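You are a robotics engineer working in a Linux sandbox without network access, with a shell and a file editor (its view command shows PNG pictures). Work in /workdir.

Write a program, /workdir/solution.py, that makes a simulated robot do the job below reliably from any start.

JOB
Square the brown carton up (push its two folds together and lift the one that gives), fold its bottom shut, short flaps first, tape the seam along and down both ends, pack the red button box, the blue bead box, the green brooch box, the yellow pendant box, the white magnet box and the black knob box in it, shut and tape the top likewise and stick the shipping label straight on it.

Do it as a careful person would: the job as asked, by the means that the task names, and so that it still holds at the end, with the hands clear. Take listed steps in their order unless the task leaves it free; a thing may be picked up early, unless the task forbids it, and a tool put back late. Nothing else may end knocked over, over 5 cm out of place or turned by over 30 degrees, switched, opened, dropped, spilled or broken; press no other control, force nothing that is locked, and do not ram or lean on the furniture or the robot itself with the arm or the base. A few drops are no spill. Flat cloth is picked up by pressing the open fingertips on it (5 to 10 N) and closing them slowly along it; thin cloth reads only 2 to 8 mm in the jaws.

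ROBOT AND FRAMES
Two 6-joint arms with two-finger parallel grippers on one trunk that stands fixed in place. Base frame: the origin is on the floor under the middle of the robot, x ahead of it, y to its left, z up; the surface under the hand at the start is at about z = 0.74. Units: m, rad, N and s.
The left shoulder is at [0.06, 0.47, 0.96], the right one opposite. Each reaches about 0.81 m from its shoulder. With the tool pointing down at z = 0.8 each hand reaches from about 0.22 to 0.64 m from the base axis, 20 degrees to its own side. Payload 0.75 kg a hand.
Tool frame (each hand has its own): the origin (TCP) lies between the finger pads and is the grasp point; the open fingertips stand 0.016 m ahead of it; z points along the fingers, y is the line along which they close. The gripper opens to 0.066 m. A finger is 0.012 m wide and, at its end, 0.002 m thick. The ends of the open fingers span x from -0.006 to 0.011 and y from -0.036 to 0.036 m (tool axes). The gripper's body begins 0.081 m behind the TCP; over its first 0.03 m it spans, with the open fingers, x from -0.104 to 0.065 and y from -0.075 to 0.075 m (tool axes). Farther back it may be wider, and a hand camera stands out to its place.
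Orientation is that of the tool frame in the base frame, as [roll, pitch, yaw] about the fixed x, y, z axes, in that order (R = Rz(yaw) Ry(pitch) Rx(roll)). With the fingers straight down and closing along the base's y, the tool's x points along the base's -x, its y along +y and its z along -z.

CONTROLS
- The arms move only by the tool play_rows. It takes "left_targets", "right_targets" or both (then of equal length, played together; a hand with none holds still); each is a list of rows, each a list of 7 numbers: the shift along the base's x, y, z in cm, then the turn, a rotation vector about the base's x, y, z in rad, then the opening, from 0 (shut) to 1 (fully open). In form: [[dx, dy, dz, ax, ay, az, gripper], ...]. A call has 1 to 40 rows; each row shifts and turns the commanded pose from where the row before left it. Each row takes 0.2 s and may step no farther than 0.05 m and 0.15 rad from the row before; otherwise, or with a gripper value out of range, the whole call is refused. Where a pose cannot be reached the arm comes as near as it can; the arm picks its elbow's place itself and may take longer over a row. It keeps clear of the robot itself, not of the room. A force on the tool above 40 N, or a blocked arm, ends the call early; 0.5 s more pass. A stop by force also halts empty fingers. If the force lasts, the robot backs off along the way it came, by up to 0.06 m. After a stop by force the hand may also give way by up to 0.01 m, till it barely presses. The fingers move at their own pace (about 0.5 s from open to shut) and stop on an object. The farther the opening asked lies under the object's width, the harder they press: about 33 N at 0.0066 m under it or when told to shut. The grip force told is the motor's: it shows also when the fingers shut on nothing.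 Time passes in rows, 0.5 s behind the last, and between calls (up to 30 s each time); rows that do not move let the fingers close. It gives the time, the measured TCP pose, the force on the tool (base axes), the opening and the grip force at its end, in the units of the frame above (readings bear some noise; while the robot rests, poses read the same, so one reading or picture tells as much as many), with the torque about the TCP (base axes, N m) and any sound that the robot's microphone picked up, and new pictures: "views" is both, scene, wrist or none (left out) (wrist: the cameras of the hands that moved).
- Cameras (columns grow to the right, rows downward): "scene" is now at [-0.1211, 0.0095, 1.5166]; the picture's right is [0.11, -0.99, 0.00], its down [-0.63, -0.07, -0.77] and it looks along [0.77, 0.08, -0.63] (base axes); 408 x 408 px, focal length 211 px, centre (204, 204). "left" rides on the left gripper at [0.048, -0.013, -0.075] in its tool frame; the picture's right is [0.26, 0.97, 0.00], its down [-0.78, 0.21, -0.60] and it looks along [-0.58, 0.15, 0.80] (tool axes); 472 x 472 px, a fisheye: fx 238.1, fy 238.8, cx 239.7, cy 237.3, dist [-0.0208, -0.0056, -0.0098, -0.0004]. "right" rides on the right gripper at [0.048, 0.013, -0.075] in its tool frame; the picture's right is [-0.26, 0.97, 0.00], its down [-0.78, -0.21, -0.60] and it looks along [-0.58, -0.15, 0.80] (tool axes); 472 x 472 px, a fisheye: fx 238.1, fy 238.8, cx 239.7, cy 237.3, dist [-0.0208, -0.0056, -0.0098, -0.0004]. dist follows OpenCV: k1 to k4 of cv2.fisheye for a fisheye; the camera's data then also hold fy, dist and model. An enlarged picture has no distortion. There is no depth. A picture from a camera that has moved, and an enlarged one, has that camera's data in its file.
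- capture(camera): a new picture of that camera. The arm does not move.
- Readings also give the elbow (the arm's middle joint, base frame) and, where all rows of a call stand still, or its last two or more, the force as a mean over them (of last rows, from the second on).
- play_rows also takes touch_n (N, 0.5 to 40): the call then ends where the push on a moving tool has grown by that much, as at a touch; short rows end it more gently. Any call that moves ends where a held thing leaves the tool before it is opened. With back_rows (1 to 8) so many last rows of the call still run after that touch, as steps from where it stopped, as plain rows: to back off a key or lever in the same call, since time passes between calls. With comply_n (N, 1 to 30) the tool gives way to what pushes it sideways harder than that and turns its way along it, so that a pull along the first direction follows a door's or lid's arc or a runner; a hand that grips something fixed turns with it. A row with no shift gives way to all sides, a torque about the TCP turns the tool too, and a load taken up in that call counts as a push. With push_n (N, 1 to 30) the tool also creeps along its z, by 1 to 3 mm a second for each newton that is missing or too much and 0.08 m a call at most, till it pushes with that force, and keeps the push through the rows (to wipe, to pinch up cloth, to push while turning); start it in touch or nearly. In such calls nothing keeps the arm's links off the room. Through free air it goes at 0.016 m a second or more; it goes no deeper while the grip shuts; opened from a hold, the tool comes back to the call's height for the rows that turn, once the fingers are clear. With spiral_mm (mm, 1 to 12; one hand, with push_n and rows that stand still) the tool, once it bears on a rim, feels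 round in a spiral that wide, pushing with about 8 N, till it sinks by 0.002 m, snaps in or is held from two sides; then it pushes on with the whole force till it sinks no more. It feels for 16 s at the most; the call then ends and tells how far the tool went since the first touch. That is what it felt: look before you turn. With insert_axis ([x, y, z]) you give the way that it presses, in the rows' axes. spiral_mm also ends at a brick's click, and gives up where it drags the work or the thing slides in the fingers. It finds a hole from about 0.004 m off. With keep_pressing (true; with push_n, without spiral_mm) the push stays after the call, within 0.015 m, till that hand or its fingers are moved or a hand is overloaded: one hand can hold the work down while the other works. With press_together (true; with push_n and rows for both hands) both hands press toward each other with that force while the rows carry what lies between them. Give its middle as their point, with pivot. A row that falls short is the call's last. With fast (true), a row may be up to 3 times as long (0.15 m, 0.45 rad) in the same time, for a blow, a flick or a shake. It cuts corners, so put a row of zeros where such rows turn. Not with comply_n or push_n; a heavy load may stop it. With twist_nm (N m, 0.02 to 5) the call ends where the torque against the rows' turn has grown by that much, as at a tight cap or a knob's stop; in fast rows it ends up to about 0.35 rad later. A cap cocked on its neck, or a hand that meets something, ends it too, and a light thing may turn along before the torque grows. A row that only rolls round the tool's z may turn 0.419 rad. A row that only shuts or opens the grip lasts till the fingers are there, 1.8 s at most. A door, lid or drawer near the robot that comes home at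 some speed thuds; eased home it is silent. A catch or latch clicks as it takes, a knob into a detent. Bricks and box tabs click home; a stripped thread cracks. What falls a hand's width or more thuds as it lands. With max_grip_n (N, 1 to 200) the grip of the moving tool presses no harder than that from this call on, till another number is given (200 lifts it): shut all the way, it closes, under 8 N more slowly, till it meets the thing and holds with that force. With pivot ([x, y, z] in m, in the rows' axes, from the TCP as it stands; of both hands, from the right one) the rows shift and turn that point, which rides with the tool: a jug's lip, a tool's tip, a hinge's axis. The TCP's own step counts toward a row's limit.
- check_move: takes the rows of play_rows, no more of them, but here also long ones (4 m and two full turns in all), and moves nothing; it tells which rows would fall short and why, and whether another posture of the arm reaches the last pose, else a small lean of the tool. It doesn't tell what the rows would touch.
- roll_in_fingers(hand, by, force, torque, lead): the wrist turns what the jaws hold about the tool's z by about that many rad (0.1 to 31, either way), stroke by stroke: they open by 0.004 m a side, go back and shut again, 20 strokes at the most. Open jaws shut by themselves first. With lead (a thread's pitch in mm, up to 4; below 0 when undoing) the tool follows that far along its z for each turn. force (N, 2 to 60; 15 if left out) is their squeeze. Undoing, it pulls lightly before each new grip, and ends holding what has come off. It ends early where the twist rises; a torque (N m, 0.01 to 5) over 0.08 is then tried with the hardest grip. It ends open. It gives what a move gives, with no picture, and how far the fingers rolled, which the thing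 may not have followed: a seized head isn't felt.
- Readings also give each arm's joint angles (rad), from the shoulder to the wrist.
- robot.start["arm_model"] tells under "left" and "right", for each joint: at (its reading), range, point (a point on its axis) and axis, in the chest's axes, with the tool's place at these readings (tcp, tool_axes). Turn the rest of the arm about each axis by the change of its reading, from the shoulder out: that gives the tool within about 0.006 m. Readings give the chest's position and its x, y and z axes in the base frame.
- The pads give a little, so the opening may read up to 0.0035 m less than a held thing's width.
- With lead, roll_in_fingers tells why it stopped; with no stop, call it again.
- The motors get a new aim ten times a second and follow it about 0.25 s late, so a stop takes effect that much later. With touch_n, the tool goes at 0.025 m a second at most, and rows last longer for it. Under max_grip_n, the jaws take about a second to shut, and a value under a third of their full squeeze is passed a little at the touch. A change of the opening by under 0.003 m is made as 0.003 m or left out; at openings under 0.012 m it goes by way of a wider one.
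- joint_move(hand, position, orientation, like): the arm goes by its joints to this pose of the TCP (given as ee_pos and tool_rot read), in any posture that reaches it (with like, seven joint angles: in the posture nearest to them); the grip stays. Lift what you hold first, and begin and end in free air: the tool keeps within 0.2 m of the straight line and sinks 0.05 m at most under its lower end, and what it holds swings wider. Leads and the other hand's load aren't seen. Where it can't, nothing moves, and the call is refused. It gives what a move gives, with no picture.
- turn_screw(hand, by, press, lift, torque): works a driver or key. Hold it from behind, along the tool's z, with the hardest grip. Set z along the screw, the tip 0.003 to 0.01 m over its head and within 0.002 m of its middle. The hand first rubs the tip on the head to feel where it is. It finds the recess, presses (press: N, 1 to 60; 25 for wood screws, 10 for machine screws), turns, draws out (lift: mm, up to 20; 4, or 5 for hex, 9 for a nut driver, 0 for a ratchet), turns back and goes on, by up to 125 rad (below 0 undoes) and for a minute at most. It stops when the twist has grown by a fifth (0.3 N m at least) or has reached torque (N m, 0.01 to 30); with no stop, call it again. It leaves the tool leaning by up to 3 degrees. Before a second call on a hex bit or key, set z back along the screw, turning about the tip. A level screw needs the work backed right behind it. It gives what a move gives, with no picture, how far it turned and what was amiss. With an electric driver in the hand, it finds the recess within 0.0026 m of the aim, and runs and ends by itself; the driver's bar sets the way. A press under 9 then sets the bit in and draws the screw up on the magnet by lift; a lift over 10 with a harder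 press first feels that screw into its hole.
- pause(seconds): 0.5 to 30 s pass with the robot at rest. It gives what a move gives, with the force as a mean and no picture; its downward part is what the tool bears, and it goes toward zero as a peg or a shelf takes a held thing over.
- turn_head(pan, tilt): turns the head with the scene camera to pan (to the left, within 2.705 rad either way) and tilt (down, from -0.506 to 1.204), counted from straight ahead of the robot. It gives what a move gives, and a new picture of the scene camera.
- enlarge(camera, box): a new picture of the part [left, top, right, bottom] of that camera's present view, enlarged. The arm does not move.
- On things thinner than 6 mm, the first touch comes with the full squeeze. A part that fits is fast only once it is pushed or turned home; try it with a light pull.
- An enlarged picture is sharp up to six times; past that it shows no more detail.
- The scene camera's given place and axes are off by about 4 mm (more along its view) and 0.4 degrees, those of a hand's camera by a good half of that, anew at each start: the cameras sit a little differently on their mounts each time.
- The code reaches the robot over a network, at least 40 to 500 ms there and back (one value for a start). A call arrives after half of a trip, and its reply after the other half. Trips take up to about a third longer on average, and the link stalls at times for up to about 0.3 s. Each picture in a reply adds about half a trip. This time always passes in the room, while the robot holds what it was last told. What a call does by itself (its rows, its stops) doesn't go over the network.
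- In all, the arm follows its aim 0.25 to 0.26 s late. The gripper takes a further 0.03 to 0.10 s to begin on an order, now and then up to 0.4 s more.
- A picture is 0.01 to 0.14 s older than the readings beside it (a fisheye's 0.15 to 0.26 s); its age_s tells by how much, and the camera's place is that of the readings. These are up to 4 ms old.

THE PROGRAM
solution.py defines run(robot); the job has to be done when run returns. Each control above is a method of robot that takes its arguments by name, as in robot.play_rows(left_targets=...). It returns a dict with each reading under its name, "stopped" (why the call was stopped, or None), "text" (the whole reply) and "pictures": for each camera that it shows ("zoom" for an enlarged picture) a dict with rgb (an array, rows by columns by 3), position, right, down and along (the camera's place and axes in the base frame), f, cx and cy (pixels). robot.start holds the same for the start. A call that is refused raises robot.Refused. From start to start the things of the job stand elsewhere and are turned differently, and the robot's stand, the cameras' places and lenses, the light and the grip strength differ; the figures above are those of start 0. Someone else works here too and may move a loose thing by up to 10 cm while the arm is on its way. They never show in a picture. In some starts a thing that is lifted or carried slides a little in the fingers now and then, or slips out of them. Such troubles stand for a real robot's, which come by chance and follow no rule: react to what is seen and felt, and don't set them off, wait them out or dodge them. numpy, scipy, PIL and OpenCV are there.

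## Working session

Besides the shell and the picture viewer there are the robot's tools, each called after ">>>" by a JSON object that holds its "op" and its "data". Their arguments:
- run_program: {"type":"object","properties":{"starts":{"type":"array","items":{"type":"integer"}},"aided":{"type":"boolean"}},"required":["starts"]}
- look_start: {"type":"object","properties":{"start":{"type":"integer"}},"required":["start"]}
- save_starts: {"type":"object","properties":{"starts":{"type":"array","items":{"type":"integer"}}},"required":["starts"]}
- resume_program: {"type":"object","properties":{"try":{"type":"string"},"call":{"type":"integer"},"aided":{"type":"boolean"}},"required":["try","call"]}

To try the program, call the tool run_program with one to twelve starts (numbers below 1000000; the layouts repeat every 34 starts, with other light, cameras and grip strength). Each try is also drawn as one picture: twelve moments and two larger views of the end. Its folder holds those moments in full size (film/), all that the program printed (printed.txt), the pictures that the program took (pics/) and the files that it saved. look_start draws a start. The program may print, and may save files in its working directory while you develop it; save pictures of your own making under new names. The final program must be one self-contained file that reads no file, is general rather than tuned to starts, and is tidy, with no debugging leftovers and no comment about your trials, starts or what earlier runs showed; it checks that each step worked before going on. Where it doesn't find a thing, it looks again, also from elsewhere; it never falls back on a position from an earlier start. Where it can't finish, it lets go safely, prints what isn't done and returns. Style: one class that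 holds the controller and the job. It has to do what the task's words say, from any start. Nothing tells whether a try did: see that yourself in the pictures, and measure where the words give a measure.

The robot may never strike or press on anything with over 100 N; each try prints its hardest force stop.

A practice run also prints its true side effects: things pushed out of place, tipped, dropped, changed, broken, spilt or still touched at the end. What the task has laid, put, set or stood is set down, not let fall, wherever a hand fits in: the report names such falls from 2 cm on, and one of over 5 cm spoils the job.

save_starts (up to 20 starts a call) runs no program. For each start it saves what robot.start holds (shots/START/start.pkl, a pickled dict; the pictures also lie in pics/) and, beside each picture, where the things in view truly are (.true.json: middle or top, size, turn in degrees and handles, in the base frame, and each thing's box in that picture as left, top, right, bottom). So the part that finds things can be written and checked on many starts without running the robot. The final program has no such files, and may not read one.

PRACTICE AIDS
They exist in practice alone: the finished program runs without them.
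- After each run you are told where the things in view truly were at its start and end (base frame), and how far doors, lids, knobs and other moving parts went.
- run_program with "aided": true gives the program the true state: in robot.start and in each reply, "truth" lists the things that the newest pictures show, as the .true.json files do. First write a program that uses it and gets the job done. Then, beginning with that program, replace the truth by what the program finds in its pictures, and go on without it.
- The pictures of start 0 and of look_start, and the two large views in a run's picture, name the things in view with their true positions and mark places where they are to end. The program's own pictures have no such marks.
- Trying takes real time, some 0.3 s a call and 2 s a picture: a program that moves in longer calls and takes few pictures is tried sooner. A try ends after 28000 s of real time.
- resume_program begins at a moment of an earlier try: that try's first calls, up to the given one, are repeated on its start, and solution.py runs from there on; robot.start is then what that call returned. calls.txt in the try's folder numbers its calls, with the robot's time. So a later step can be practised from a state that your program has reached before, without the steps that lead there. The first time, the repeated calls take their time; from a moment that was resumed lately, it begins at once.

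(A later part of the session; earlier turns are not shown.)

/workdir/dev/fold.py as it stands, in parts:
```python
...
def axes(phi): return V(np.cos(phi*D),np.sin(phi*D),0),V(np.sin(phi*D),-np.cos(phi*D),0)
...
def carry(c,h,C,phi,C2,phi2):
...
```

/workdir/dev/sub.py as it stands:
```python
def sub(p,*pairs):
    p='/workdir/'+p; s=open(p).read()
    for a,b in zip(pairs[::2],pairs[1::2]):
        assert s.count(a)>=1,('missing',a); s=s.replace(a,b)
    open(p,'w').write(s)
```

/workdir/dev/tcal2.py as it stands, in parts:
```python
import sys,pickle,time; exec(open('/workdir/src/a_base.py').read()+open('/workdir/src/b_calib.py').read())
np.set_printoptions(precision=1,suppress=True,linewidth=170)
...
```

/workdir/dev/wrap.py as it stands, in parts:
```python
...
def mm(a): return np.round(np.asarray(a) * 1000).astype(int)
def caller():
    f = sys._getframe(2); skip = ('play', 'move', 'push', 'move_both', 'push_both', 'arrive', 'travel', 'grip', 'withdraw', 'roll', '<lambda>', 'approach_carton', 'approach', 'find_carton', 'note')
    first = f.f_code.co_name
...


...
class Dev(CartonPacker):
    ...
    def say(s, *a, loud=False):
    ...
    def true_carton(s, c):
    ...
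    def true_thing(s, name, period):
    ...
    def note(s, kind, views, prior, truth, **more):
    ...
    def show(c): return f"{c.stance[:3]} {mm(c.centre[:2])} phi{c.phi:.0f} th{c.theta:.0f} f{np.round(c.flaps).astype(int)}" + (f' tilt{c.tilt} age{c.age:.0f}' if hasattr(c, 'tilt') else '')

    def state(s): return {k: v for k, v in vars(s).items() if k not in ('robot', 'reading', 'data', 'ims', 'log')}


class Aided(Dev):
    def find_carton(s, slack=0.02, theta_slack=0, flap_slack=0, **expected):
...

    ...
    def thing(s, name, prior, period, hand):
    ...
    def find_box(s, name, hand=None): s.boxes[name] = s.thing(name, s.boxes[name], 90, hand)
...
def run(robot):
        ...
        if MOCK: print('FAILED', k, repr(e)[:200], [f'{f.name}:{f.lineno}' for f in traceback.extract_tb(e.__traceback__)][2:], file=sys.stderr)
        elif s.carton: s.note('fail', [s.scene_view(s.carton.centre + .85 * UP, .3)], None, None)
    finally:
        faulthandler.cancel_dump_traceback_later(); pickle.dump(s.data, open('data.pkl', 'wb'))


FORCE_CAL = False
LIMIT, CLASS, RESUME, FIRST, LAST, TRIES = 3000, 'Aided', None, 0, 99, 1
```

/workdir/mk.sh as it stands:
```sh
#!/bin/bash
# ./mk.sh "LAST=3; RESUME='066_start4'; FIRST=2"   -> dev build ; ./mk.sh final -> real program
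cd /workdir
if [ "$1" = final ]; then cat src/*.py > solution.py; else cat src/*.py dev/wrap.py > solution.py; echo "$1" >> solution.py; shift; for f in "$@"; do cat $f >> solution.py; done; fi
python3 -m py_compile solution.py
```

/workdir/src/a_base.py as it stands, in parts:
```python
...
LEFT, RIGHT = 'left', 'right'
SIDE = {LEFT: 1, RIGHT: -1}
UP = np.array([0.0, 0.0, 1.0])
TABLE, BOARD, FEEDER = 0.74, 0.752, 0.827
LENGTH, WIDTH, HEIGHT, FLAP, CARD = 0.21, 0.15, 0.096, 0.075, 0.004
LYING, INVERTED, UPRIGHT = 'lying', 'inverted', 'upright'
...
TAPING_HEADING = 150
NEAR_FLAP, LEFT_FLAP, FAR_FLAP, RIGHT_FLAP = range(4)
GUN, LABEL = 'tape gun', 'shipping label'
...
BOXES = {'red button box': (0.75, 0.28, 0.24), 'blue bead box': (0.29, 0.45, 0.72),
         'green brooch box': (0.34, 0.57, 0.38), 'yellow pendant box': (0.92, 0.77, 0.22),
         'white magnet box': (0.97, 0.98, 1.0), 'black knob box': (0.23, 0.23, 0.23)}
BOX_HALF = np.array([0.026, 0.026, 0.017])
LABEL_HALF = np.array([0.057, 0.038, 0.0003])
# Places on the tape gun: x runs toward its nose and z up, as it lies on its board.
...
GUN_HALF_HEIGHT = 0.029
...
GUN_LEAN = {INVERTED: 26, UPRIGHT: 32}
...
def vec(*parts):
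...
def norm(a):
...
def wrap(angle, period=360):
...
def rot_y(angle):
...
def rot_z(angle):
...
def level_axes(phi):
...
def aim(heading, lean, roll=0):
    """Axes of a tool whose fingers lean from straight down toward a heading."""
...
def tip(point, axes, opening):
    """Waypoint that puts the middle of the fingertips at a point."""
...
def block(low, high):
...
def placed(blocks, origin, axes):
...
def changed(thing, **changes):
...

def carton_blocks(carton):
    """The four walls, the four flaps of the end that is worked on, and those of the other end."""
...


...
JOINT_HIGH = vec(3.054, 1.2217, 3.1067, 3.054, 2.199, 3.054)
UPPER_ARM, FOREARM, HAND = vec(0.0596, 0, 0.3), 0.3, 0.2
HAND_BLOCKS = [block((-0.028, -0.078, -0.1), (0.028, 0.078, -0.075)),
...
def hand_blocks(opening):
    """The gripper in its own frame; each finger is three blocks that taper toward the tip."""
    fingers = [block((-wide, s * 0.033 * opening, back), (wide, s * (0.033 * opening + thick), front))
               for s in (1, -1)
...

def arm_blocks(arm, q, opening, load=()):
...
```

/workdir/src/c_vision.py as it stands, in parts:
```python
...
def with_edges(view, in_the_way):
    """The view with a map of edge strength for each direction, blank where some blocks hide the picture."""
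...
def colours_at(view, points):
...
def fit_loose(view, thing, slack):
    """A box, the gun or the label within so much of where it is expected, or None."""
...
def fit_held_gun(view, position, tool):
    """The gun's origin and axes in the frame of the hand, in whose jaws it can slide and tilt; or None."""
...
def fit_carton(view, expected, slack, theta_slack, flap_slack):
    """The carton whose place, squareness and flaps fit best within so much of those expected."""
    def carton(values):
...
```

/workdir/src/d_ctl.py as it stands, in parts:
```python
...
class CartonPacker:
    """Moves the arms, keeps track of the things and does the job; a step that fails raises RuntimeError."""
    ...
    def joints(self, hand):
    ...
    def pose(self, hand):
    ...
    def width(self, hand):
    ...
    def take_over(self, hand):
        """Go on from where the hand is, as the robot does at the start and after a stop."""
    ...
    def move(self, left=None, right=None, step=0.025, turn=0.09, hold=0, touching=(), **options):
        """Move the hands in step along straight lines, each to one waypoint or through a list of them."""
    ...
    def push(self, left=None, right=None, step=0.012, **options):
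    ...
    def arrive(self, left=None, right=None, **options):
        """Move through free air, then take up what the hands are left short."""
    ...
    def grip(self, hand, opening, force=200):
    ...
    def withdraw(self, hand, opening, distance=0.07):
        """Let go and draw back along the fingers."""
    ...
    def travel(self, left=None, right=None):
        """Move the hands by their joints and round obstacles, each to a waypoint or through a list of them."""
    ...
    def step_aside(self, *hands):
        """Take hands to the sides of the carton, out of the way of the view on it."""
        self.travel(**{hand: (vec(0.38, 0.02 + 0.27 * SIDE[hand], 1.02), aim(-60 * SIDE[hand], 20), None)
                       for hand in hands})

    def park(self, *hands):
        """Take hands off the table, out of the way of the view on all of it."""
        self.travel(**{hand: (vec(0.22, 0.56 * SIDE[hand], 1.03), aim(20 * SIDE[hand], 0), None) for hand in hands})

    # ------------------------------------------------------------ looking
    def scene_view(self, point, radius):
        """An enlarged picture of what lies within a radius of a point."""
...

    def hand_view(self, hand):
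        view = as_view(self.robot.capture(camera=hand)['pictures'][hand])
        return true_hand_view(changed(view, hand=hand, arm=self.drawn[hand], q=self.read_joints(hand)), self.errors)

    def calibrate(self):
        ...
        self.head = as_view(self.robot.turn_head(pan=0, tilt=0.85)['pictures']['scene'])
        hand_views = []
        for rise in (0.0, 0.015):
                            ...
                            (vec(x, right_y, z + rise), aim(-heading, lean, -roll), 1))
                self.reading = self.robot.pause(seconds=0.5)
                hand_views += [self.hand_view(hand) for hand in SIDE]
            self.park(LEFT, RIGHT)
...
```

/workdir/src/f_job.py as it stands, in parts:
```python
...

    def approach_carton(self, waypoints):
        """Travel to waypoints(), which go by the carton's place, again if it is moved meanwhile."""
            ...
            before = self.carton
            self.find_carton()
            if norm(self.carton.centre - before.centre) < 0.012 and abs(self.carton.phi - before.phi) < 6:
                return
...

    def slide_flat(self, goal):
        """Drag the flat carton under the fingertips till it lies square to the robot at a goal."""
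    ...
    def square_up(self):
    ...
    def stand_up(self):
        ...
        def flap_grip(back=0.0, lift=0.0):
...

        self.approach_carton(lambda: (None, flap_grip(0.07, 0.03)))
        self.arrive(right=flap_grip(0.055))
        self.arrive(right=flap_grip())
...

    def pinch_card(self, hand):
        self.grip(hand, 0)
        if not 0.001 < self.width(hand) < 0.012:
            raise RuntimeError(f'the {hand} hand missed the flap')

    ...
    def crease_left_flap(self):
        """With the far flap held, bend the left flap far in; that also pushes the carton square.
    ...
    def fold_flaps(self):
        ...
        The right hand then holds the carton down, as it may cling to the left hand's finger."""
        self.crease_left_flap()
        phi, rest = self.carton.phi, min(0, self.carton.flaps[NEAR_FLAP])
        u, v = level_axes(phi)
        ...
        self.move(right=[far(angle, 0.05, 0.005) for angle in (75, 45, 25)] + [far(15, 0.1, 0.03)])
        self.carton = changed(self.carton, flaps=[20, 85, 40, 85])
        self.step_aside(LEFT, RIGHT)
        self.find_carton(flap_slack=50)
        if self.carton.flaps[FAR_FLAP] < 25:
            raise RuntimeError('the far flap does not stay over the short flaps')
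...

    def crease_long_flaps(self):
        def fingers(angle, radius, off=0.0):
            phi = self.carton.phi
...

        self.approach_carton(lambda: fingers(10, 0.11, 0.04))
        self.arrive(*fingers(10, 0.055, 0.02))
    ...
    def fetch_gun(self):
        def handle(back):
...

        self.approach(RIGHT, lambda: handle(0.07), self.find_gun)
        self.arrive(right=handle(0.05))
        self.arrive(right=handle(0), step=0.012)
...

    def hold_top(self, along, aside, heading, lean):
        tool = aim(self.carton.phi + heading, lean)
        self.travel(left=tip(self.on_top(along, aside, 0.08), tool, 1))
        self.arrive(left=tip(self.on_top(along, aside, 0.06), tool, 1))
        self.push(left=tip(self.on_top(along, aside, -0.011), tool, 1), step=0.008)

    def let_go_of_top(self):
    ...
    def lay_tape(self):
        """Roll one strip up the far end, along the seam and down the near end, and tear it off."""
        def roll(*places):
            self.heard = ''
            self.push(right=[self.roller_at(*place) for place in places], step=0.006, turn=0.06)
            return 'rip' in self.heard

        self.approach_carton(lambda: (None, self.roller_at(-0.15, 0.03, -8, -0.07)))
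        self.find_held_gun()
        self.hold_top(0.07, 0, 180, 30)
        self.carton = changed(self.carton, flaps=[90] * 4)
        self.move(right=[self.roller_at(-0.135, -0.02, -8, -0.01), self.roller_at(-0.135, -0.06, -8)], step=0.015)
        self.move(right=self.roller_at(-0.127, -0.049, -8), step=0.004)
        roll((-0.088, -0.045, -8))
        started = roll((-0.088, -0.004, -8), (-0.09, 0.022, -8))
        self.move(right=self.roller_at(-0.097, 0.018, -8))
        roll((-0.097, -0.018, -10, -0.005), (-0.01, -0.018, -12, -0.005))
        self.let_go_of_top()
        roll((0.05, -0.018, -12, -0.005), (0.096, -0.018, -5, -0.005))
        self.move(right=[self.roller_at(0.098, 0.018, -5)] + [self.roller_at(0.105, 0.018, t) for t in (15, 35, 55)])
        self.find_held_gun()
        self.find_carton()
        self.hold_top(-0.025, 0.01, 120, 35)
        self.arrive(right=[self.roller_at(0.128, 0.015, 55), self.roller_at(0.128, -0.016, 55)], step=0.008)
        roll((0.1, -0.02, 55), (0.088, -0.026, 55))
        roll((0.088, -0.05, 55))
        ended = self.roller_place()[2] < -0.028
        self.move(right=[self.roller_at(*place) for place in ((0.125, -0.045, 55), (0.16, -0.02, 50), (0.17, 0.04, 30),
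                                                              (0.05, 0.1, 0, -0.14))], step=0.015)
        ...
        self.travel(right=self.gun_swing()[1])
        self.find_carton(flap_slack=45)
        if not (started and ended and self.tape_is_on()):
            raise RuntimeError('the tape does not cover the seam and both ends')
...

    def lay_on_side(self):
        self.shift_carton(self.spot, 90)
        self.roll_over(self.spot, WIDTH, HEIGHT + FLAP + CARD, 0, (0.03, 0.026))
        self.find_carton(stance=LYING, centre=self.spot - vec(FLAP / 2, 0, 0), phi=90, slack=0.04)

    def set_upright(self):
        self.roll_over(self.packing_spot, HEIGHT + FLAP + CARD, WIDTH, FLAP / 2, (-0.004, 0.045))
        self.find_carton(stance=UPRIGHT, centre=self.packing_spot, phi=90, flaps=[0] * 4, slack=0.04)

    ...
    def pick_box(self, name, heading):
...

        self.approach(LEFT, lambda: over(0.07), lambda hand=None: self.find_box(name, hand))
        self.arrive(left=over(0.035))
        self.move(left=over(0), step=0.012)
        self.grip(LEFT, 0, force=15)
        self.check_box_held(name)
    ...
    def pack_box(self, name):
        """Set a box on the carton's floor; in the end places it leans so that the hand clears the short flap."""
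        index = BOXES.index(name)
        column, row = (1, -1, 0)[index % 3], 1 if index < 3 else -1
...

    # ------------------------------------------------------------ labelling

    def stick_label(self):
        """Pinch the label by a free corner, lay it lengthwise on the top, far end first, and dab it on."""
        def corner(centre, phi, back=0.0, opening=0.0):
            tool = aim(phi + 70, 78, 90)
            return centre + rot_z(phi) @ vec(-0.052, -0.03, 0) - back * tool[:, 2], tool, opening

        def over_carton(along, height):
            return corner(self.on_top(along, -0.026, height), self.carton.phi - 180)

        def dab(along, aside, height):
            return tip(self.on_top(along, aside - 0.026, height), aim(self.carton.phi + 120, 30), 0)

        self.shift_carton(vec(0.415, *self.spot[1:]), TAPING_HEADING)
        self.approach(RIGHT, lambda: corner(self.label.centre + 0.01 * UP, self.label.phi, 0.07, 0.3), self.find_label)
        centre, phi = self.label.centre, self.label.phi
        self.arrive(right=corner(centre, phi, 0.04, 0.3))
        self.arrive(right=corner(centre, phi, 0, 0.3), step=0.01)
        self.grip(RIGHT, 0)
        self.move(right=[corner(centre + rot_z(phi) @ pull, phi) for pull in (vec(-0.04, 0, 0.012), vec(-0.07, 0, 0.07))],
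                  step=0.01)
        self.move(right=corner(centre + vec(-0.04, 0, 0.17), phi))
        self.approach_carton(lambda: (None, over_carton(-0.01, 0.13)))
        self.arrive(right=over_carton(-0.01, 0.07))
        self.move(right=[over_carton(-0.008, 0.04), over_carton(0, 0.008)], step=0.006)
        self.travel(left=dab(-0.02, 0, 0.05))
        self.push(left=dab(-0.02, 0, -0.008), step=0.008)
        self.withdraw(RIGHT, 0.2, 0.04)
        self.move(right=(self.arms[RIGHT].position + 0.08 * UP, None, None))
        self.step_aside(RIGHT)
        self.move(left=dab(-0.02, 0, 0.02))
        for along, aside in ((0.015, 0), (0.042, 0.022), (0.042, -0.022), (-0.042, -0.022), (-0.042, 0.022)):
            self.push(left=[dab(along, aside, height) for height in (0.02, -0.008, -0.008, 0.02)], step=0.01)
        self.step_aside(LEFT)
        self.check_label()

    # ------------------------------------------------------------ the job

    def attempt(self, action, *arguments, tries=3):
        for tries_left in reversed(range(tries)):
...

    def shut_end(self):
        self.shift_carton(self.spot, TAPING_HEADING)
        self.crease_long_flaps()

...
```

```bash
cd /workdir && cat > src/e_look.py <<'E'

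    def scene_look(self, point, radius):
        arms = [part for hand, arm in self.arms.items()
                for part in arm_blocks(arm, self.joints(hand), self.width(hand) / FULL_OPENING, arm.load)]
        return with_edges(self.scene_view(point, radius), arms)

    def hand_look(self, hand):
        return with_edges(self.hand_view(hand), placed(hand_blocks(self.width(hand) / FULL_OPENING), *self.pose(hand)))

    def looks_for(self, thing, hand, slack, close):
        """One view after another in which to seek a thing, each with how far to search."""
        if close:
            yield self.scene_look(thing.centre, 0.15) if thing.name == LABEL else self.hand_look(hand), 0.02
            self.park(hand)
        yield self.scene_look(thing.centre, slack + 0.08), slack
        self.park(LEFT, RIGHT)
        yield self.scene_look(thing.centre, 0.36), 0.3
        aside = SIDE[hand] * np.clip(SIDE[hand] * thing.centre[1], 0.15, 0.55)
        self.travel(**{hand: (vec(0.38, aside, 1.0), aim(0, -5), None)})
        yield self.hand_look(hand), 0.2

    def find(self, thing, hand, slack=0.13, close=False):
        """Bring the place of a box, the gun or the label up to date; the hand may be close to it already."""
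        for view, reach in self.looks_for(thing, hand, slack, close):
            found = fit_loose(view, thing, reach)
            if found:
                vars(thing).update(vars(found))
                return thing
        raise RuntimeError(f'the {thing.name} cannot be found')

    def approach(self, thing, hand, waypoint):
        """Travel to waypoint(), which goes by a thing's place, again if the thing is moved meanwhile."""
        for _ in range(4):
            before = changed(thing)
            self.travel(**{hand: waypoint()})
            if same_place(self.find(thing, hand, close=True), before):
                if norm(self.arms[hand].position - waypoint()[0]) > 0.02:
                    self.travel(**{hand: waypoint()})
                return
        raise RuntimeError(f'the {thing.name} does not stay put')

    def find_carton(self, slack=0.02, theta_slack=0, flap_slack=0, **expected):
        """Look for the carton where and as it is expected, and farther off if that fits poorly."""
        self.carton = changed(self.carton, **expected)
        view = self.scene_look(self.carton.centre + 0.82 * UP, 0.25)
        fits = [fit_carton(view, self.carton, slack, theta_slack, flap_slack)]
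        if fits[0].quality < 0.2:
            fits.append(fit_carton(view, self.carton, 0.13, theta_slack, flap_slack))
        if not self.accept_carton(fits):
            raise RuntimeError('the carton is not as expected')

    def accept_carton(self, fits):
        best = max(fits, key=lambda fit: fit.quality)
        if best.quality > 0.13:
            self.carton = best
        return self.carton is best

    def seek_carton(self, *guesses):
        """Look all round for a carton like one of the guesses, if need be from the hands too."""
        for hand in (None, LEFT, RIGHT):
            if hand:
                self.step_aside(hand)
            view = self.hand_look(hand) if hand else self.scene_look(guesses[0].centre + 0.8 * UP, 0.3)
            fits = []
            for guess in guesses:
                loose, lying = min(guess.flaps) < 90, guess.stance == LYING
                skew = {LYING: 90, INVERTED: 30, UPRIGHT: 0}[guess.stance]
                fits.append(fit_carton(view, guess, 0.15, loose * skew, 50 * (loose and not lying)))
            if self.accept_carton(fits):
                return
        raise RuntimeError('the carton cannot be found')

    def approach_carton(self, waypoints):
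        """Travel to waypoints(), which go by the carton's place, again if it is moved meanwhile."""
        for _ in range(3):
            self.travel(*waypoints())
            before = self.carton
            self.find_carton()
            if same_place(self.carton, before):
                return
        raise RuntimeError('the carton does not stay put')

    def find_held_gun(self):
        for _ in range(2):
            held = fit_held_gun(with_edges(self.hand_view(RIGHT), []), *self.pose(RIGHT))
            if held:
                return self.note_held_gun(held)
        raise RuntimeError('the tape gun does not show in the hand')

    def survey(self):
        def sought(name, hand, *place):
            return self.find(SimpleNamespace(name=name, centre=vec(*place), phi=0), hand, 0.21)

        self.boxes = {name: sought(name, LEFT, 0.44, 0.39, BOARD + BOX_HALF[2]) for name in BOXES}
        self.gun = sought(GUN, RIGHT, 0.45, -0.28, BOARD + GUN_HALF_HEIGHT)
        self.label = sought(LABEL, RIGHT, 0.45, -0.42, FEEDER)
        self.seek_carton(SimpleNamespace(stance=LYING, centre=vec(0.44, 0.02, 0), phi=90, theta=2, flaps=[0] * 4))

    def tape_is_on(self):
        """Whether the seam and the near end show the tape's colour, which has less blue than the card's."""
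        path = ([(along, 0) for along in np.linspace(-0.095, 0.105, 30)]
                + [(0.109, height) for height in np.linspace(-0.004, -0.026, 8)])
        colours = colours_at(self.scene_view(self.on_top(0, 0, -0.02), 0.16), np.array(
            [[self.on_top(along, aside, height) for aside in (-0.055, 0.055, -0.006, 0, 0.006)] for along, height in path]))
        blue = colours[..., 2] / colours[..., 0]
        return (blue[:, 2:].mean(1) > 0.82 * blue[:, :2].mean(1)).sum() <= 2

E
cat > src/z_tail.py <<'E'


def run(robot):
    CartonPacker(robot).do_job()
E
python3 - <<'E'
import sys,re; sys.path.insert(0,'dev')
from sub import sub
sub('src/a_base.py','''def carton_blocks(carton):''','''def same_place(thing, before):
    return norm(thing.centre - before.centre) < 0.012 and abs(wrap(thing.phi - before.phi, 90)) < 6


def carton_blocks(carton):''','UPPER_ARM, FOREARM, HAND = vec(0.0596, 0, 0.3), 0.3, 0.2','UPPER_ARM, FOREARM, HAND, FULL_OPENING = vec(0.0596, 0, 0.3), 0.3, 0.2, 0.066',
'''    fingers = [block((-wide, s * 0.033 * opening, back), (wide, s * (0.033 * opening + thick), front))''','''    gap = FULL_OPENING / 2 * opening
    fingers = [block((-wide, s * gap, back), (wide, s * (gap + thick), front))''')
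sub('src/d_ctl.py','''    def hand_view(self, hand):
''','''    def hand_view(self, hand):
        self.reading = self.robot.pause(seconds=0.5)
''','''                self.reading = self.robot.pause(seconds=0.5)
                hand_views''','''                hand_views''',
'''        self.travel(**{hand: (vec(0.38, 0.02 + 0.27 * SIDE[hand], 1.02), aim(-60 * SIDE[hand], 20), None)
                       for hand in hands})''','''        self.wait_at({hand: (vec(0.38, 0.02 + 0.27 * SIDE[hand], 1.02), aim(-60 * SIDE[hand], 20), None) for hand in hands})''',
'''        self.travel(**{hand: (vec(0.22, 0.56 * SIDE[hand], 1.03), aim(20 * SIDE[hand], 0), None) for hand in hands})
''','''        self.wait_at({hand: (vec(0.22, 0.56 * SIDE[hand], 1.03), aim(20 * SIDE[hand], 0), None) for hand in hands})

    def wait_at(self, places):
        if self.held_gun and RIGHT in places:
            places[RIGHT] = self.gun_swing()[1]
        self.travel(**places)
''')
s=open('src/f_job.py').read()
a=s.index('    def approach_carton'); b=s.index('    def slide_flat'); s=s[:a]+s[b:]
a=s.index('    # ------------------------------------------------------------ labelling')
s=s[:a]+'''    # ------------------------------------------------------------ labelling

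    @staticmethod
    def at_label_corner(centre, phi, back=0.0, opening=0.0):
        tool = aim(phi + 70, 78, 90)
        return centre + rot_z(phi) @ vec(-0.052, -0.03, 0) - back * tool[:, 2], tool, opening

    def fetch_label(self):
        """Pinch the label by a free corner and pull it off its feeder."""
        def corner(out, up, *more):
            return self.at_label_corner(self.label.centre + rot_z(self.label.phi) @ vec(-out, 0, up), self.label.phi, *more)

        self.shift_carton(vec(0.415, *self.spot[1:]), TAPING_HEADING)
        self.approach(self.label, RIGHT, lambda: corner(0, 0.01, 0.07, 0.3))
        self.arrive(right=corner(0, 0, 0.04, 0.3))
        self.arrive(right=corner(0, 0, 0, 0.3), step=0.01)
        self.grip(RIGHT, 0)
        self.move(right=[corner(0.04, 0.012), corner(0.07, 0.07)], step=0.01)
        self.move(right=corner(0.04, 0.17))
        if fit_loose(self.scene_look(self.label.centre, 0.15), self.label, 0.004):
            raise RuntimeError('the label stays on its feeder')
        self.arms[RIGHT].load = [block((-0.01, -0.001, 0), (0.01, 0.001, 0.02))]

    def lay_label(self):
        """Lay the label lengthwise on the top, far end first, and hold it down while the fingers leave it."""
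        def over_carton(along, height):
            return self.at_label_corner(self.on_top(along, LABEL_ASIDE, height), self.carton.phi - 180)

        if self.arms[RIGHT].load:
            self.approach_carton(lambda: (None, over_carton(-0.01, 0.13)))
            self.arrive(right=over_carton(-0.01, 0.07))
            self.move(right=[over_carton(-0.008, 0.04), over_carton(0, 0.008)], step=0.006)
            self.arms[RIGHT].load = []
            spot = self.on_top(-0.02, LABEL_ASIDE, 0)
            self.travel(left=self.dabbing(spot, 0.05))
            self.push(left=self.dabbing(spot, -0.008), step=0.008)
            self.withdraw(RIGHT, 0.2, 0.04)
            self.move(right=(self.arms[RIGHT].position + 0.08 * UP, None, None))
            self.move(left=self.dabbing(spot, 0.05))

    def dabbing(self, point, height):
        return tip(point + height * UP, aim(self.carton.phi + 120, 30), 0)

    def label_on_top(self):
        self.step_aside(LEFT, RIGHT)
        self.find_carton()
        expected = SimpleNamespace(name=LABEL, centre=self.on_top(0, LABEL_ASIDE, 0), phi=self.carton.phi)
        label = fit_loose(self.scene_look(expected.centre, 0.16), expected, 0.07)
        if not label:
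            raise RuntimeError('the label is not on the carton')
        return label

    def dab_label(self):
        label = self.label_on_top()
        spots = [label.centre + rot_z(label.phi) @ vec(along, aside, 0)
                 for along, aside in ((0.015, 0), (0.042, 0.022), (0.042, -0.022), (-0.042, -0.022), (-0.042, 0.022))]
        self.travel(left=self.dabbing(spots[0], 0.05))
        for spot in spots:
            self.push(left=[self.dabbing(spot, height) for height in (0.02, -0.008, -0.008, 0.02)], step=0.01)
        self.move(left=self.dabbing(spots[-1], 0.05))
        if abs(wrap(self.label_on_top().phi - self.carton.phi, 180)) > 8:
            raise RuntimeError('the label sits crooked')

    # ------------------------------------------------------------ the job

    def free_hands(self):
        """Lift the hands off their work; they keep what they still carry."""
        for hand, arm in self.arms.items():
            if self.width(hand) < 0.01 and (hand == LEFT or self.held_gun):
                self.note_loss(hand)
            with suppress(RuntimeError):
                self.take_over(hand)
                if not arm.load:
                    self.grip(hand, min(1, self.width(hand) / FULL_OPENING + 0.3))
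            with suppress(RuntimeError):
                self.move(**{hand: (arm.position + 0.09 * UP, None, None)}, step=0.015)
        for hand in SIDE:
            with suppress(RuntimeError):
                self.step_aside(hand)

    def note_loss(self, hand):
        self.arms[hand].load = []
        if hand == RIGHT:
            self.note_held_gun(None)

    def attempt(self, action, tries=3):
        """Do an action; after a mishap free the hands, see how the carton stands now and try again."""
        for tries_left in reversed(range(tries)):
            before = self.carton
            try:
                return action()
            except RuntimeError:
                self.free_hands()
                if not tries_left:
                    raise
            if before:
                self.seek_carton(self.carton, before)

    def steps(self):
        """Each part of the job with its actions."""
        shutting, taping = [self.fold_flaps, self.shut_end], [self.fetch_gun, self.lay_tape, self.return_gun]
        return [('find the things', [self.calibrate, self.survey]),
                ('square the carton up', [self.square_up]),
                ('fold the bottom shut', [self.stand_up, *shutting]),
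                ('tape the bottom', taping),
                ('turn the carton over', [self.lay_on_side, self.set_upright, self.spread_flaps]),
                *[(f'pack the {name}', [lambda name=name: self.pack_box(name)]) for name in BOXES],
                ('fold the top shut', shutting),
                ('tape the top', taping),
                ('stick the label on', [self.fetch_label, self.lay_label, self.dab_label])]

    def do_job(self):
        steps = self.steps()
        try:
            while steps:
                for action in steps[0][1]:
                    self.attempt(action)
                del steps[0]
        except (RuntimeError, self.robot.Refused) as error:
            print(f'Stopped: {error}. Not done: {"; ".join(name for name, _ in steps)}.')
            with suppress(RuntimeError, self.robot.Refused):
                if self.held_gun:
                    self.return_gun()
'''
open('src/f_job.py','w').write(s)
sub('src/a_base.py','LABEL_HALF = np.array([0.057, 0.038, 0.0003])','LABEL_HALF, LABEL_ASIDE = np.array([0.057, 0.038, 0.0003]), -0.026')
sub('src/f_job.py',
'''        self.approach_carton(lambda: (None, flap_grip(0.07, 0.03)))
''','''        if self.carton.stance != LYING:
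            return
        self.square_up()
        self.approach_carton(lambda: (None, flap_grip(0.07, 0.03)))
''',
'''    def pinch_card(self, hand):
        self.grip(hand, 0)
        if not 0.001 < self.width(hand) < 0.012:
''','''    def holds_card(self, hand):
        return 0.001 < self.width(hand) < 0.012

    def pinch_card(self, hand):
        self.grip(hand, 0)
        if not self.holds_card(hand):
''',
'''        self.crease_left_flap()
        phi, rest''','''        if not self.holds_card(RIGHT):
            self.straighten_flaps()
        self.crease_left_flap()
        phi, rest''',
'''flaps=[20, 85, 40, 85])
        self.step_aside(LEFT, RIGHT)
        self.find_carton(flap_slack=50)
        if self.carton.flaps[FAR_FLAP] < 25:''','''flaps=[20, 85, 47, 85])
        self.step_aside(LEFT, RIGHT)
        self.find_carton(flap_slack=30)
        if self.carton.flaps[FAR_FLAP] < 25 or min(self.carton.flaps[LEFT_FLAP], self.carton.flaps[RIGHT_FLAP]) < 66:''',
'''    def crease_long_flaps(self):
        def''','''    def shut_end(self):
        """Turn the carton for taping and crease both long flaps down together."""
        def''',
'''        self.approach_carton(lambda: fingers(10, 0.11, 0.04))''','''        self.shift_carton(self.spot, TAPING_HEADING)
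        self.approach_carton(lambda: fingers(10, 0.11, 0.04))''',
'''        self.approach(RIGHT, lambda: handle(0.07), self.find_gun)
''','''        if self.held_gun:
            self.return_gun()
        self.approach(self.gun, RIGHT, lambda: handle(0.07))
''',
'''    def hold_top(self, along, aside, heading, lean):
        tool = aim(self.carton.phi + heading, lean)
        self.travel(left=tip(self.on_top(along, aside, 0.08), tool, 1))
        self.arrive(left=tip(self.on_top(along, aside, 0.06), tool, 1))
        self.push(left=tip(self.on_top(along, aside, -0.011), tool, 1), step=0.008)
''','''    def hold_top(self, along, aside, heading, lean, opening=1):
        tool = aim(self.carton.phi + heading, lean)
        self.travel(left=tip(self.on_top(along, aside, 0.08), tool, opening))
        self.arrive(left=tip(self.on_top(along, aside, 0.06), tool, opening))
        self.push(left=tip(self.on_top(along, aside, -0.011), tool, opening), step=0.008)
''',
'''        """Roll one strip up the far end, along the seam and down the near end, and tear it off."""
        def roll(*places):
            self.heard = ''
            self.push(right=[self.roller_at(*place) for place in places], step=0.006, turn=0.06)
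            return 'rip' in self.heard

''','''        """Roll one strip up the far end, along the seam and down the near end, and tear it off.

        The left hand holds the carton down, always out of the gun's way. Tape is heard to rip
        off the roll as it is laid, and to snap where it is cut."""
        def roll(*places):
            self.push(right=[self.roller_at(*place) for place in places], step=0.006, turn=0.06)

        if not self.held_gun:
            self.fetch_gun()
''',
'''        started = roll((-0.088, -0.004, -8), (-0.09, 0.022, -8))
''','''        roll((-0.088, -0.03, -8))
        started, self.heard = 'rip' in self.heard, ''
        roll((-0.088, -0.004, -8), (-0.09, 0.022, -8))
''',
'''        roll((-0.088, -0.045, -8))
        roll((-0.088, -0.03, -8))
''','''        self.heard = ''
        roll((-0.088, -0.045, -8), (-0.088, -0.032, -8))
''',
'''        self.let_go_of_top()
        roll((0.05, -0.018, -12, -0.005), (0.096, -0.018, -5, -0.005))
        self.move(right=[self.roller_at(0.098, 0.018, -5)] + [self.roller_at(0.105, 0.018, t) for t in (15, 35, 55)])
''','''        self.let_go_of_top()
        self.hold_top(-0.07, 0.055, 110, 40, 0)
        roll((0.05, -0.018, -12, -0.005), (0.094, -0.018, -5, -0.005))
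        self.move(right=[self.roller_at(0.094, 0.018, -5)] + [self.roller_at(0.105, 0.018, t) for t in (15, 35, 59)])
        self.let_go_of_top()
''',
'''[self.roller_at(0.128, 0.015, 55), self.roller_at(0.128, -0.016, 55)], step=0.008)
        roll((0.1, -0.02, 55), (0.088, -0.026, 55))
        roll((0.088, -0.05, 55))
        ended = self.roller_place()[2] < -0.028
''','''[self.roller_at(0.128, 0.015, 59), self.roller_at(0.128, -0.016, 59)], step=0.008)
        roll((0.1, -0.02, 59), (0.088, -0.026, 59), (0.088, -0.03, 59))
        whole = 'snap' not in self.heard
        roll((0.088, -0.048, 58))
''',
'''        self.find_carton(flap_slack=45)
        if not (started and ended and''','''        self.find_carton()
        if not (started and whole and''',
'''    def lay_on_side(self):
        self.shift_carton(self.spot, 90)
        self.roll_over(self.spot, WIDTH, HEIGHT + FLAP + CARD, 0, (0.03, 0.026))
        self.find_carton(''','''    def lay_on_side(self):
        if self.carton.stance == INVERTED:
            self.shift_carton(self.spot, 90)
            self.roll_over(self.spot, WIDTH, HEIGHT + FLAP + CARD, 0, (0.03, 0.026))
            self.find_carton(''',
'''        self.roll_over(self.packing_spot, HEIGHT + FLAP + CARD, WIDTH, FLAP / 2, (-0.004, 0.045))
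        self.find_carton(''','''        if self.carton.stance == LYING:
            self.roll_over(self.packing_spot, HEIGHT + FLAP + CARD, WIDTH, FLAP / 2, (-0.004, 0.045))
            self.find_carton(''',
'''        self.approach(LEFT, lambda: over(0.07), lambda hand=None: self.find_box(name, hand))
        self.arrive(left=over(0.035))
        self.move(left=over(0), step=0.012)
''','''        self.approach(self.boxes[name], LEFT, lambda: over(0.07))
        self.arrive(left=over(0.035))
        self.move(left=over(0), step=0.006)
''',
'index = BOXES.index(name)','index = list(BOXES).index(name)')
E
cat dev/mock2.py; grep -n "STOP\|pick_box" runs/075_start18/log.txt | cut -c1-220
```

```text
"""dry run: python3 dev/mock2.py START...  (perfect tracking; warns of near collisions, singular wrists, long reach)"""
import sys,os,io,contextlib,pickle,json,numpy as np
from scipy.spatial.transform import Rotation as Rot
os.makedirs(f'/tmp/mock{os.getpid()}',exist_ok=True); os.chdir(f'/tmp/mock{os.getpid()}')
sys.path.insert(0,'/workdir'); import solution as S
from solution import *
class Robot:
    class Refused(Exception): pass
    def __init__(s,start):
        st=pickle.load(open(f'/workdir/shots/{start}/start.pkl','rb')); s.pics=st['pictures']
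        s.truth=[t for c in ('scene','left','right') for t in json.load(open(f'/workdir/shots/{start}/pics/000_{c}.true.json'))['things']]
        s.q={h:np.array(st[h+'_joint angles'])[[0,1,3,4,5,6]] for h in SIDE}; s.w={h:.066 for h in SIDE}; s.t=0; s.n=0; s.pic=0
        s.arm={h:SimpleNamespace(side=k,shoulder=vec(.06,.47*k,.96)) for h,k in SIDE.items()}; s.start=s.reply()
        t=[t for t in s.truth if 'inside' in t['name']][0]; u,v=level_axes(t['yaw']+180)
        s.start['carton']=SimpleNamespace(stance=LYING,centre=vec(*t['top'][:2],0)+.042*v-.075*u,phi=t['yaw']+180,theta=2,flaps=[0]*4)
    def reply(s):
        s.n+=1; r={'stopped':None,'text':'heard: rip','time_s':s.t,'truth':s.truth,'pictures':{**s.pics,'zoom':s.pics['scene']}}
        for h in SIDE:
            p,R=forward(s.arm[h],s.q[h]); r.update({h+'_ee_pos':p,h+'_tool_rot':Rot.from_matrix(R).as_euler('xyz'),h+'_ft_force':np.zeros(3),h+'_grip_width':s.w[h],h+'_grasp_force':0.,h+'_joint angles':np.insert(s.q[h],2,0)})
        return r
    def __getattr__(s,n):
        s.pic+=n in('enlarge','capture'); return lambda **k: s.reply()
W={}
def warn(kind,tag,val,start):
    k=(tag,kind); W.setdefault(k,{}); W[k][start]=min(val,W[k].get(start,9))
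class Mocked(Aided):
    def calibrate(s):
        S.adjust_errors=lambda *a:(np.zeros(36),np.full(16,99)); super().calibrate()
    def play(s,paths,touching=(),**k):
        tag=S.caller(); n=max(map(len,paths.values())); things=s.obstacles(); nc=len(things)
        c=s.carton; s.carton=None; things=s.obstacles(); s.carton=c
        for i in range(n):
            for h,p in paths.items():
                q,g=p[i]; step=np.abs(q-R.q[h]).max(); R.q[h]=q; R.w[h]=g*.066 if g else .051 if 'box' in tag else .022 if 'gun' in tag or h==RIGHT and s.held_gun else .003
                if q[4]<.25: warn('q5 '+h,tag,q[4],START)
                if step>.7: warn('-jstep '+h,tag,-step,START)
                m=np.minimum(q-JOINT_LOW,JOINT_HIGH-q)
                if m.min()<.08: warn(f'limit{m.argmin()} '+h,tag,m.min(),START)
                d=norm(linkage(s.arms[h],q)[3]-s.arms[h].shoulder)
                r=norm((linkage(s.arms[h],q)[3]-s.arms[h].shoulder)[:2])
                if s.arms[h].laden and r>.47: warn('-laden r',tag,-r,START)
                if d>.582: warn('-reach '+h,tag,-d,START)
            if i%2 and i<n-1: continue
            B={h:arm_blocks(s.arms[h],R.q[h],R.w[h]/.066,s.arms[h].load) for h in SIDE}
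            g=clearance(skin(B[LEFT]),B[RIGHT])
            if g<.015: warn('arms',tag,g,START)
            for h in paths:
                body=skin(B[h][:5]+B[h][-1:]); g=clearance(body,things)
                if g<.012: warn('things '+h,tag,g,START)
                if c and 'travel' in tag or 'aside' in tag or 'approach' in tag:
                    g=clearance(skin(B[h]),s.obstacles())
                    if g<.01: warn('travel '+h,tag,g,START)
        R.t+=.6+.2*n; CartonPacker.play(s,paths,touching,**k)
exec(os.environ.get('SET',''),vars(S))
S.Mocked=Mocked; S.CLASS='Mocked'
for START in sys.argv[1:]:
    R=Robot(START)
    with contextlib.redirect_stdout(io.StringIO()): run(R)
    print(START,round(R.t),'s',R.n,'calls',R.pic,'pics',end='; ')
print()
for k,v in W.items(): print(*k,' '.join(f'{a}:{b:.3f}' for a,b in sorted(v.items(),key=lambda x:x[1])[:5]),f'({len(v)})')
186:t406 pick_box:1125/approach l[357 302 854] e[-2 -3  4] F[ 1 -1  4]
188:t408 pick_box:1126/arrive l[359 305 815] e[0 0 0] F[ 2 -1  3]
189:t410 pick_box:1127/move l[361 303 803] e[ 2 -2 23] F[-1 -1  6]
190:t410 STOP pick_box:1127/move stopped in row 3 (left hand): the force on the tool passed its limit at 52 N (the readings are from after the stop); the commanded pose is now the mea
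191:t410 FAILED 13 RuntimeError('stopped in row 3 (left hand): the force on the tool passed its limit at 52 N (the readings are from after the stop); the commanded pose is now the measured one') ['<lambda>:1240', 'pack_b
```

```bash
cd /workdir && python3 - <<'E'
import sys,re; sys.path.insert(0,'dev')
from sub import sub
s=open('dev/wrap.py').read()
a=s.index('class Aided(Dev)'); b=s.index('def run(robot)')
s=s[:a]+'''class Own(Dev):
    """own perception; the truth, if any, is only logged"""
    def scene_view(s, *a): s.last = super().scene_view(*a); return s.last
    def hand_view(s, *a): s.last = super().hand_view(*a); return s.last
    def log_carton(s, prior, slack):
        t = s.true_carton(s.carton); c = s.carton; s.note('carton', [s.last], prior, t, slack=slack, found=c)
        s.say('  LOOK', caller(), s.show(c), f"q{getattr(c, 'quality', 0):.2f} off", mm(c.centre - prior.centre)[:2],
              *([f'err{mm(c.centre - t.centre)[:2]} {c.phi - t.phi:.0f} {c.theta - t.theta:.0f} {t.stance[:3]} tf{np.round(t.flaps).astype(int)} tilt{t.tilt}'] if hasattr(t, 'seen') else []))
    def find_carton(s, slack=0.02, theta_slack=0, flap_slack=0, **expected):
        prior = changed(s.carton, **expected)
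        try: super().find_carton(slack, theta_slack, flap_slack, **expected)
        finally: s.log_carton(prior, (slack, theta_slack, flap_slack))
    def seek_carton(s, *g):
        try: super().seek_carton(*g)
        finally: s.carton and s.log_carton(g[0], (.15, 90, 50))
    def looks_for(s, thing, *a):
        for k, (v, r) in enumerate(super().looks_for(thing, *a)):
            n = 'red tape gun' if thing.name == GUN else thing.name
            s.note(thing.name, [s.last], changed(thing), s.true_thing(n, 360) if n in s.T else None, slack=r)
            if k: s.say('AGAIN', thing.name, k, loud=True)
            yield v, r
    def find(s, thing, *a, **k):
        p = changed(thing); super().find(thing, *a, **k); t = s.data[-1]['truth']
        s.say('  LOOK', thing.name, mm(thing.centre), f'{thing.phi:.0f} q{thing.quality:.2f}', *(['off', mm(thing.centre - p.centre)] if k else []), *(['err', mm(thing.centre - t.centre)] if t else [])); return thing
    def find_held_gun(s):
        was = s.held_gun
        try: super().find_held_gun()
        finally: s.note('held', [s.last], was, None)
        h = s.held_gun; s.say('  HELD', mm(h.origin), f'beta {np.degrees(np.arcsin(h.axes[2, 0])):.1f}')
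    def tape_is_on(s):
        ok = super().tape_is_on(); s.note('tape', [s.last], s.carton, s.carton); s.say('  TAPE', ok); return ok
    def label_on_top(s):
        try: t = super().label_on_top()
        finally: s.note('stuck', [s.last], s.carton, None)
        s.say('LABEL', mm((t.centre - s.on_top(0, 0, 0)) @ np.c_[level_axes(s.carton.phi)]), round(wrap(t.phi - s.carton.phi, 180), 1)); return t
    def free_hands(s):
        e = sys.exc_info()[1]; s.say('RETRY', str(e)[:90], [f'{f.name}:{f.lineno}' for f in traceback.extract_tb(e.__traceback__)][1:3], loud=True)
        if s.carton: s.note('fail', [s.scene_view(s.carton.centre + .85 * UP, .3)], None, None)
        if TRIES > 1: super().free_hands()


'''+s[b:]
s=s.replace("'approach', 'find_carton', 'note')","'approach', 'find_carton', 'note', 'log_carton', 'seek_carton', 'wait_at', 'find', 'looks_for')").replace("'data', 'ims', 'log')","'data', 'ims', 'log', 'last')").replace("3000, 'Aided', None, 0, 99, 1","3600, 'Own', None, 0, 99, 3")
s=s.replace("        elif s.carton: s.note('fail', [s.scene_view(s.carton.centre + .85 * UP, .3)], None, None)\n","")
open('dev/wrap.py','w').write(s)
sub('dev/mock2.py','''class Mocked(Aided):
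''','''S.fit_loose=lambda *a:None; S.TRIES=1
class Mocked(Dev):
    def find_carton(s,slack=0,theta_slack=0,flap_slack=0,**e): s.carton=changed(s.carton,**e); R.pic+=1
    def seek_carton(s,*g): s.carton=R.start['carton']
    def find(s,t,*a,**k):
        s.scene_view(t.centre,.2); n='red tape gun' if t.name==GUN else t.name
        if n in s.T: f=s.true_thing(n,90 if n in BOXES else 180)
        else: f=s.true_thing(LABEL,180); f.centre=f.centre+rot_z(f.phi)@vec(.004,.146,-.046)
        vars(t).update(vars(f)); return t
    def find_held_gun(s):
        s.sagged = not getattr(s, 'sagged', 0) and 'settle' in caller(); s.note_held_gun(changed(s.held_gun, axes=rot_y(-47 if s.sagged else -GUN_LEAN[s.carton.stance]) @ np.diag([1., -1, -1])))
    def tape_is_on(s): return True
    def free_hands(s): pass
    def label_on_top(s): s.step_aside(LEFT,RIGHT); return SimpleNamespace(centre=s.on_top(0,-.026,0),phi=s.carton.phi)
''',"else .003\n","else .003 if 'pinch' in tag or R.w[h]==.003 else 0\n")
E
./mk.sh "LAST=99" && timeout 550 python3 dev/mock2.py 19 0 13
```

```text
19 691 s 350 calls 82 pics; 0 688 s 350 calls 82 pics; 13 692 s 350 calls 82 pics; 
park:861/wait_at -reach right 13:-0.603 19:-0.596 0:-0.589 (3)
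slide_flat:1022/approach_carton -reach right 19:-0.583 (1)
settle_gun:1305/push arms 19:0.000 0:0.000 13:0.000 (3)
settle_gun:1306/move arms 19:0.000 0:0.000 13:0.000 (3)
lay_tape:1369/move -laden r 0:-0.500 19:-0.487 13:-0.479 (3)
lay_tape:1370/move -laden r 0:-0.499 19:-0.486 13:-0.478 (3)
lay_tape:1372/roll -laden r 0:-0.493 19:-0.480 13:-0.472 (3)
hold_top:1349/push arms 13:0.010 19:0.010 0:0.010 (3)
lay_tape:1379/roll arms 13:0.005 19:0.005 0:0.005 (3)
lay_tape:1379/roll q5 right 13:0.128 19:0.136 0:0.158 (3)
lay_tape:1380/move q5 right 13:0.178 19:0.189 0:0.213 (3)
lay_tape:1380/move -laden r 0:-0.526 19:-0.510 13:-0.494 (3)
lay_tape:1385/arrive -laden r 0:-0.539 19:-0.523 13:-0.507 (3)
lay_tape:1385/arrive arms 13:0.014 0:0.014 19:0.014 (3)
lay_tape:1386/roll -laden r 0:-0.536 19:-0.520 13:-0.504 (3)
lay_tape:1386/roll arms 0:0.014 19:0.014 13:0.014 (3)
lay_tape:1388/roll -laden r 0:-0.516 19:-0.500 13:-0.484 (3)
lay_tape:1388/roll arms 0:0.011 19:0.011 13:0.011 (3)
lay_tape:1389/move -laden r 0:-0.540 19:-0.524 13:-0.508 (3)
fetch_gun:1280/arrive things right 19:0.011 0:0.011 13:0.011 (3)
fetch_gun:1281/grip things right 19:0.011 0:0.011 13:0.011 (3)
return_gun:1326/withdraw things right 13:0.006 19:0.006 0:0.006 (3)
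lay_tape:1375/move -laden r 0:-0.482 (1)
lay_tape:1376/roll -laden r 0:-0.482 (1)
lay_tape:1374/roll -laden r 0:-0.479 (1)
```

```bash
cd /workdir && python3 - <<'E'
import sys,re; sys.path.insert(0,'dev')
from sub import sub
sub('src/f_job.py','self.hold_top(-0.07, 0.055, 110, 40, 0)','self.hold_top(-0.07, 0.056, 98, 45, 0)','self.hold_top(-0.025, 0.01, 120, 35)','self.hold_top(-0.03, 0.01, 120, 35)')
sub('dev/mock2.py','r>.47:','r>.54:')
E
./mk.sh "LAST=99" && timeout 550 python3 dev/mock2.py 19 0 | grep -v "park\|settle\|_gun"
```

```text
19 691 s 350 calls 82 pics; 0 689 s 350 calls 82 pics; 
slide_flat:1022/approach_carton -reach right 19:-0.583 (1)
hold_top:1347/travel -reach left 19:-0.591 0:-0.586 (2)
hold_top:1348/arrive -reach left 19:-0.585 (1)
hold_top:1349/push -reach left 19:-0.583 (1)
lay_tape:1379/roll q5 right 19:0.136 0:0.158 (2)
lay_tape:1380/move q5 right 19:0.189 0:0.213 (2)
hold_top:1349/push arms 0:0.012 19:0.012 (2)
lay_tape:1389/move -laden r 0:-0.540 (1)
```

```bash
cd /workdir && sed -i 's/self.hold_top(-0.07, 0.056, 98, 45, 0)/self.hold_top(-0.055, 0.057, 102, 47, 0)/' src/f_job.py && ./mk.sh "LAST=99" && timeout 550 python3 dev/mock2.py 19 | grep -v "park\|settle\|_gun"
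```

```text
19 691 s 350 calls 82 pics; 
slide_flat:1022/approach_carton -reach right 19:-0.583 (1)
lay_tape:1379/roll q5 right 19:0.136 (1)
lay_tape:1380/move q5 right 19:0.189 (1)
hold_top:1349/push arms 19:0.012 (1)
```

```bash
cd /workdir && ls runs | tail -5 && tail -2 solution.py && grep -n "hold_top(" src/f_job.py
```

```text
078_start15
079_start15
080_start15
081_start15
082_start15
LIMIT, CLASS, RESUME, FIRST, LAST, TRIES = 3600, 'Own', None, 0, 99, 3
LAST=99
333:    def hold_top(self, along, aside, heading, lean, opening=1):
355:        self.hold_top(0.07, 0, 180, 30)
366:        self.hold_top(-0.055, 0.057, 102, 47, 0)
372:        self.hold_top(-0.03, 0.01, 120, 35)
```

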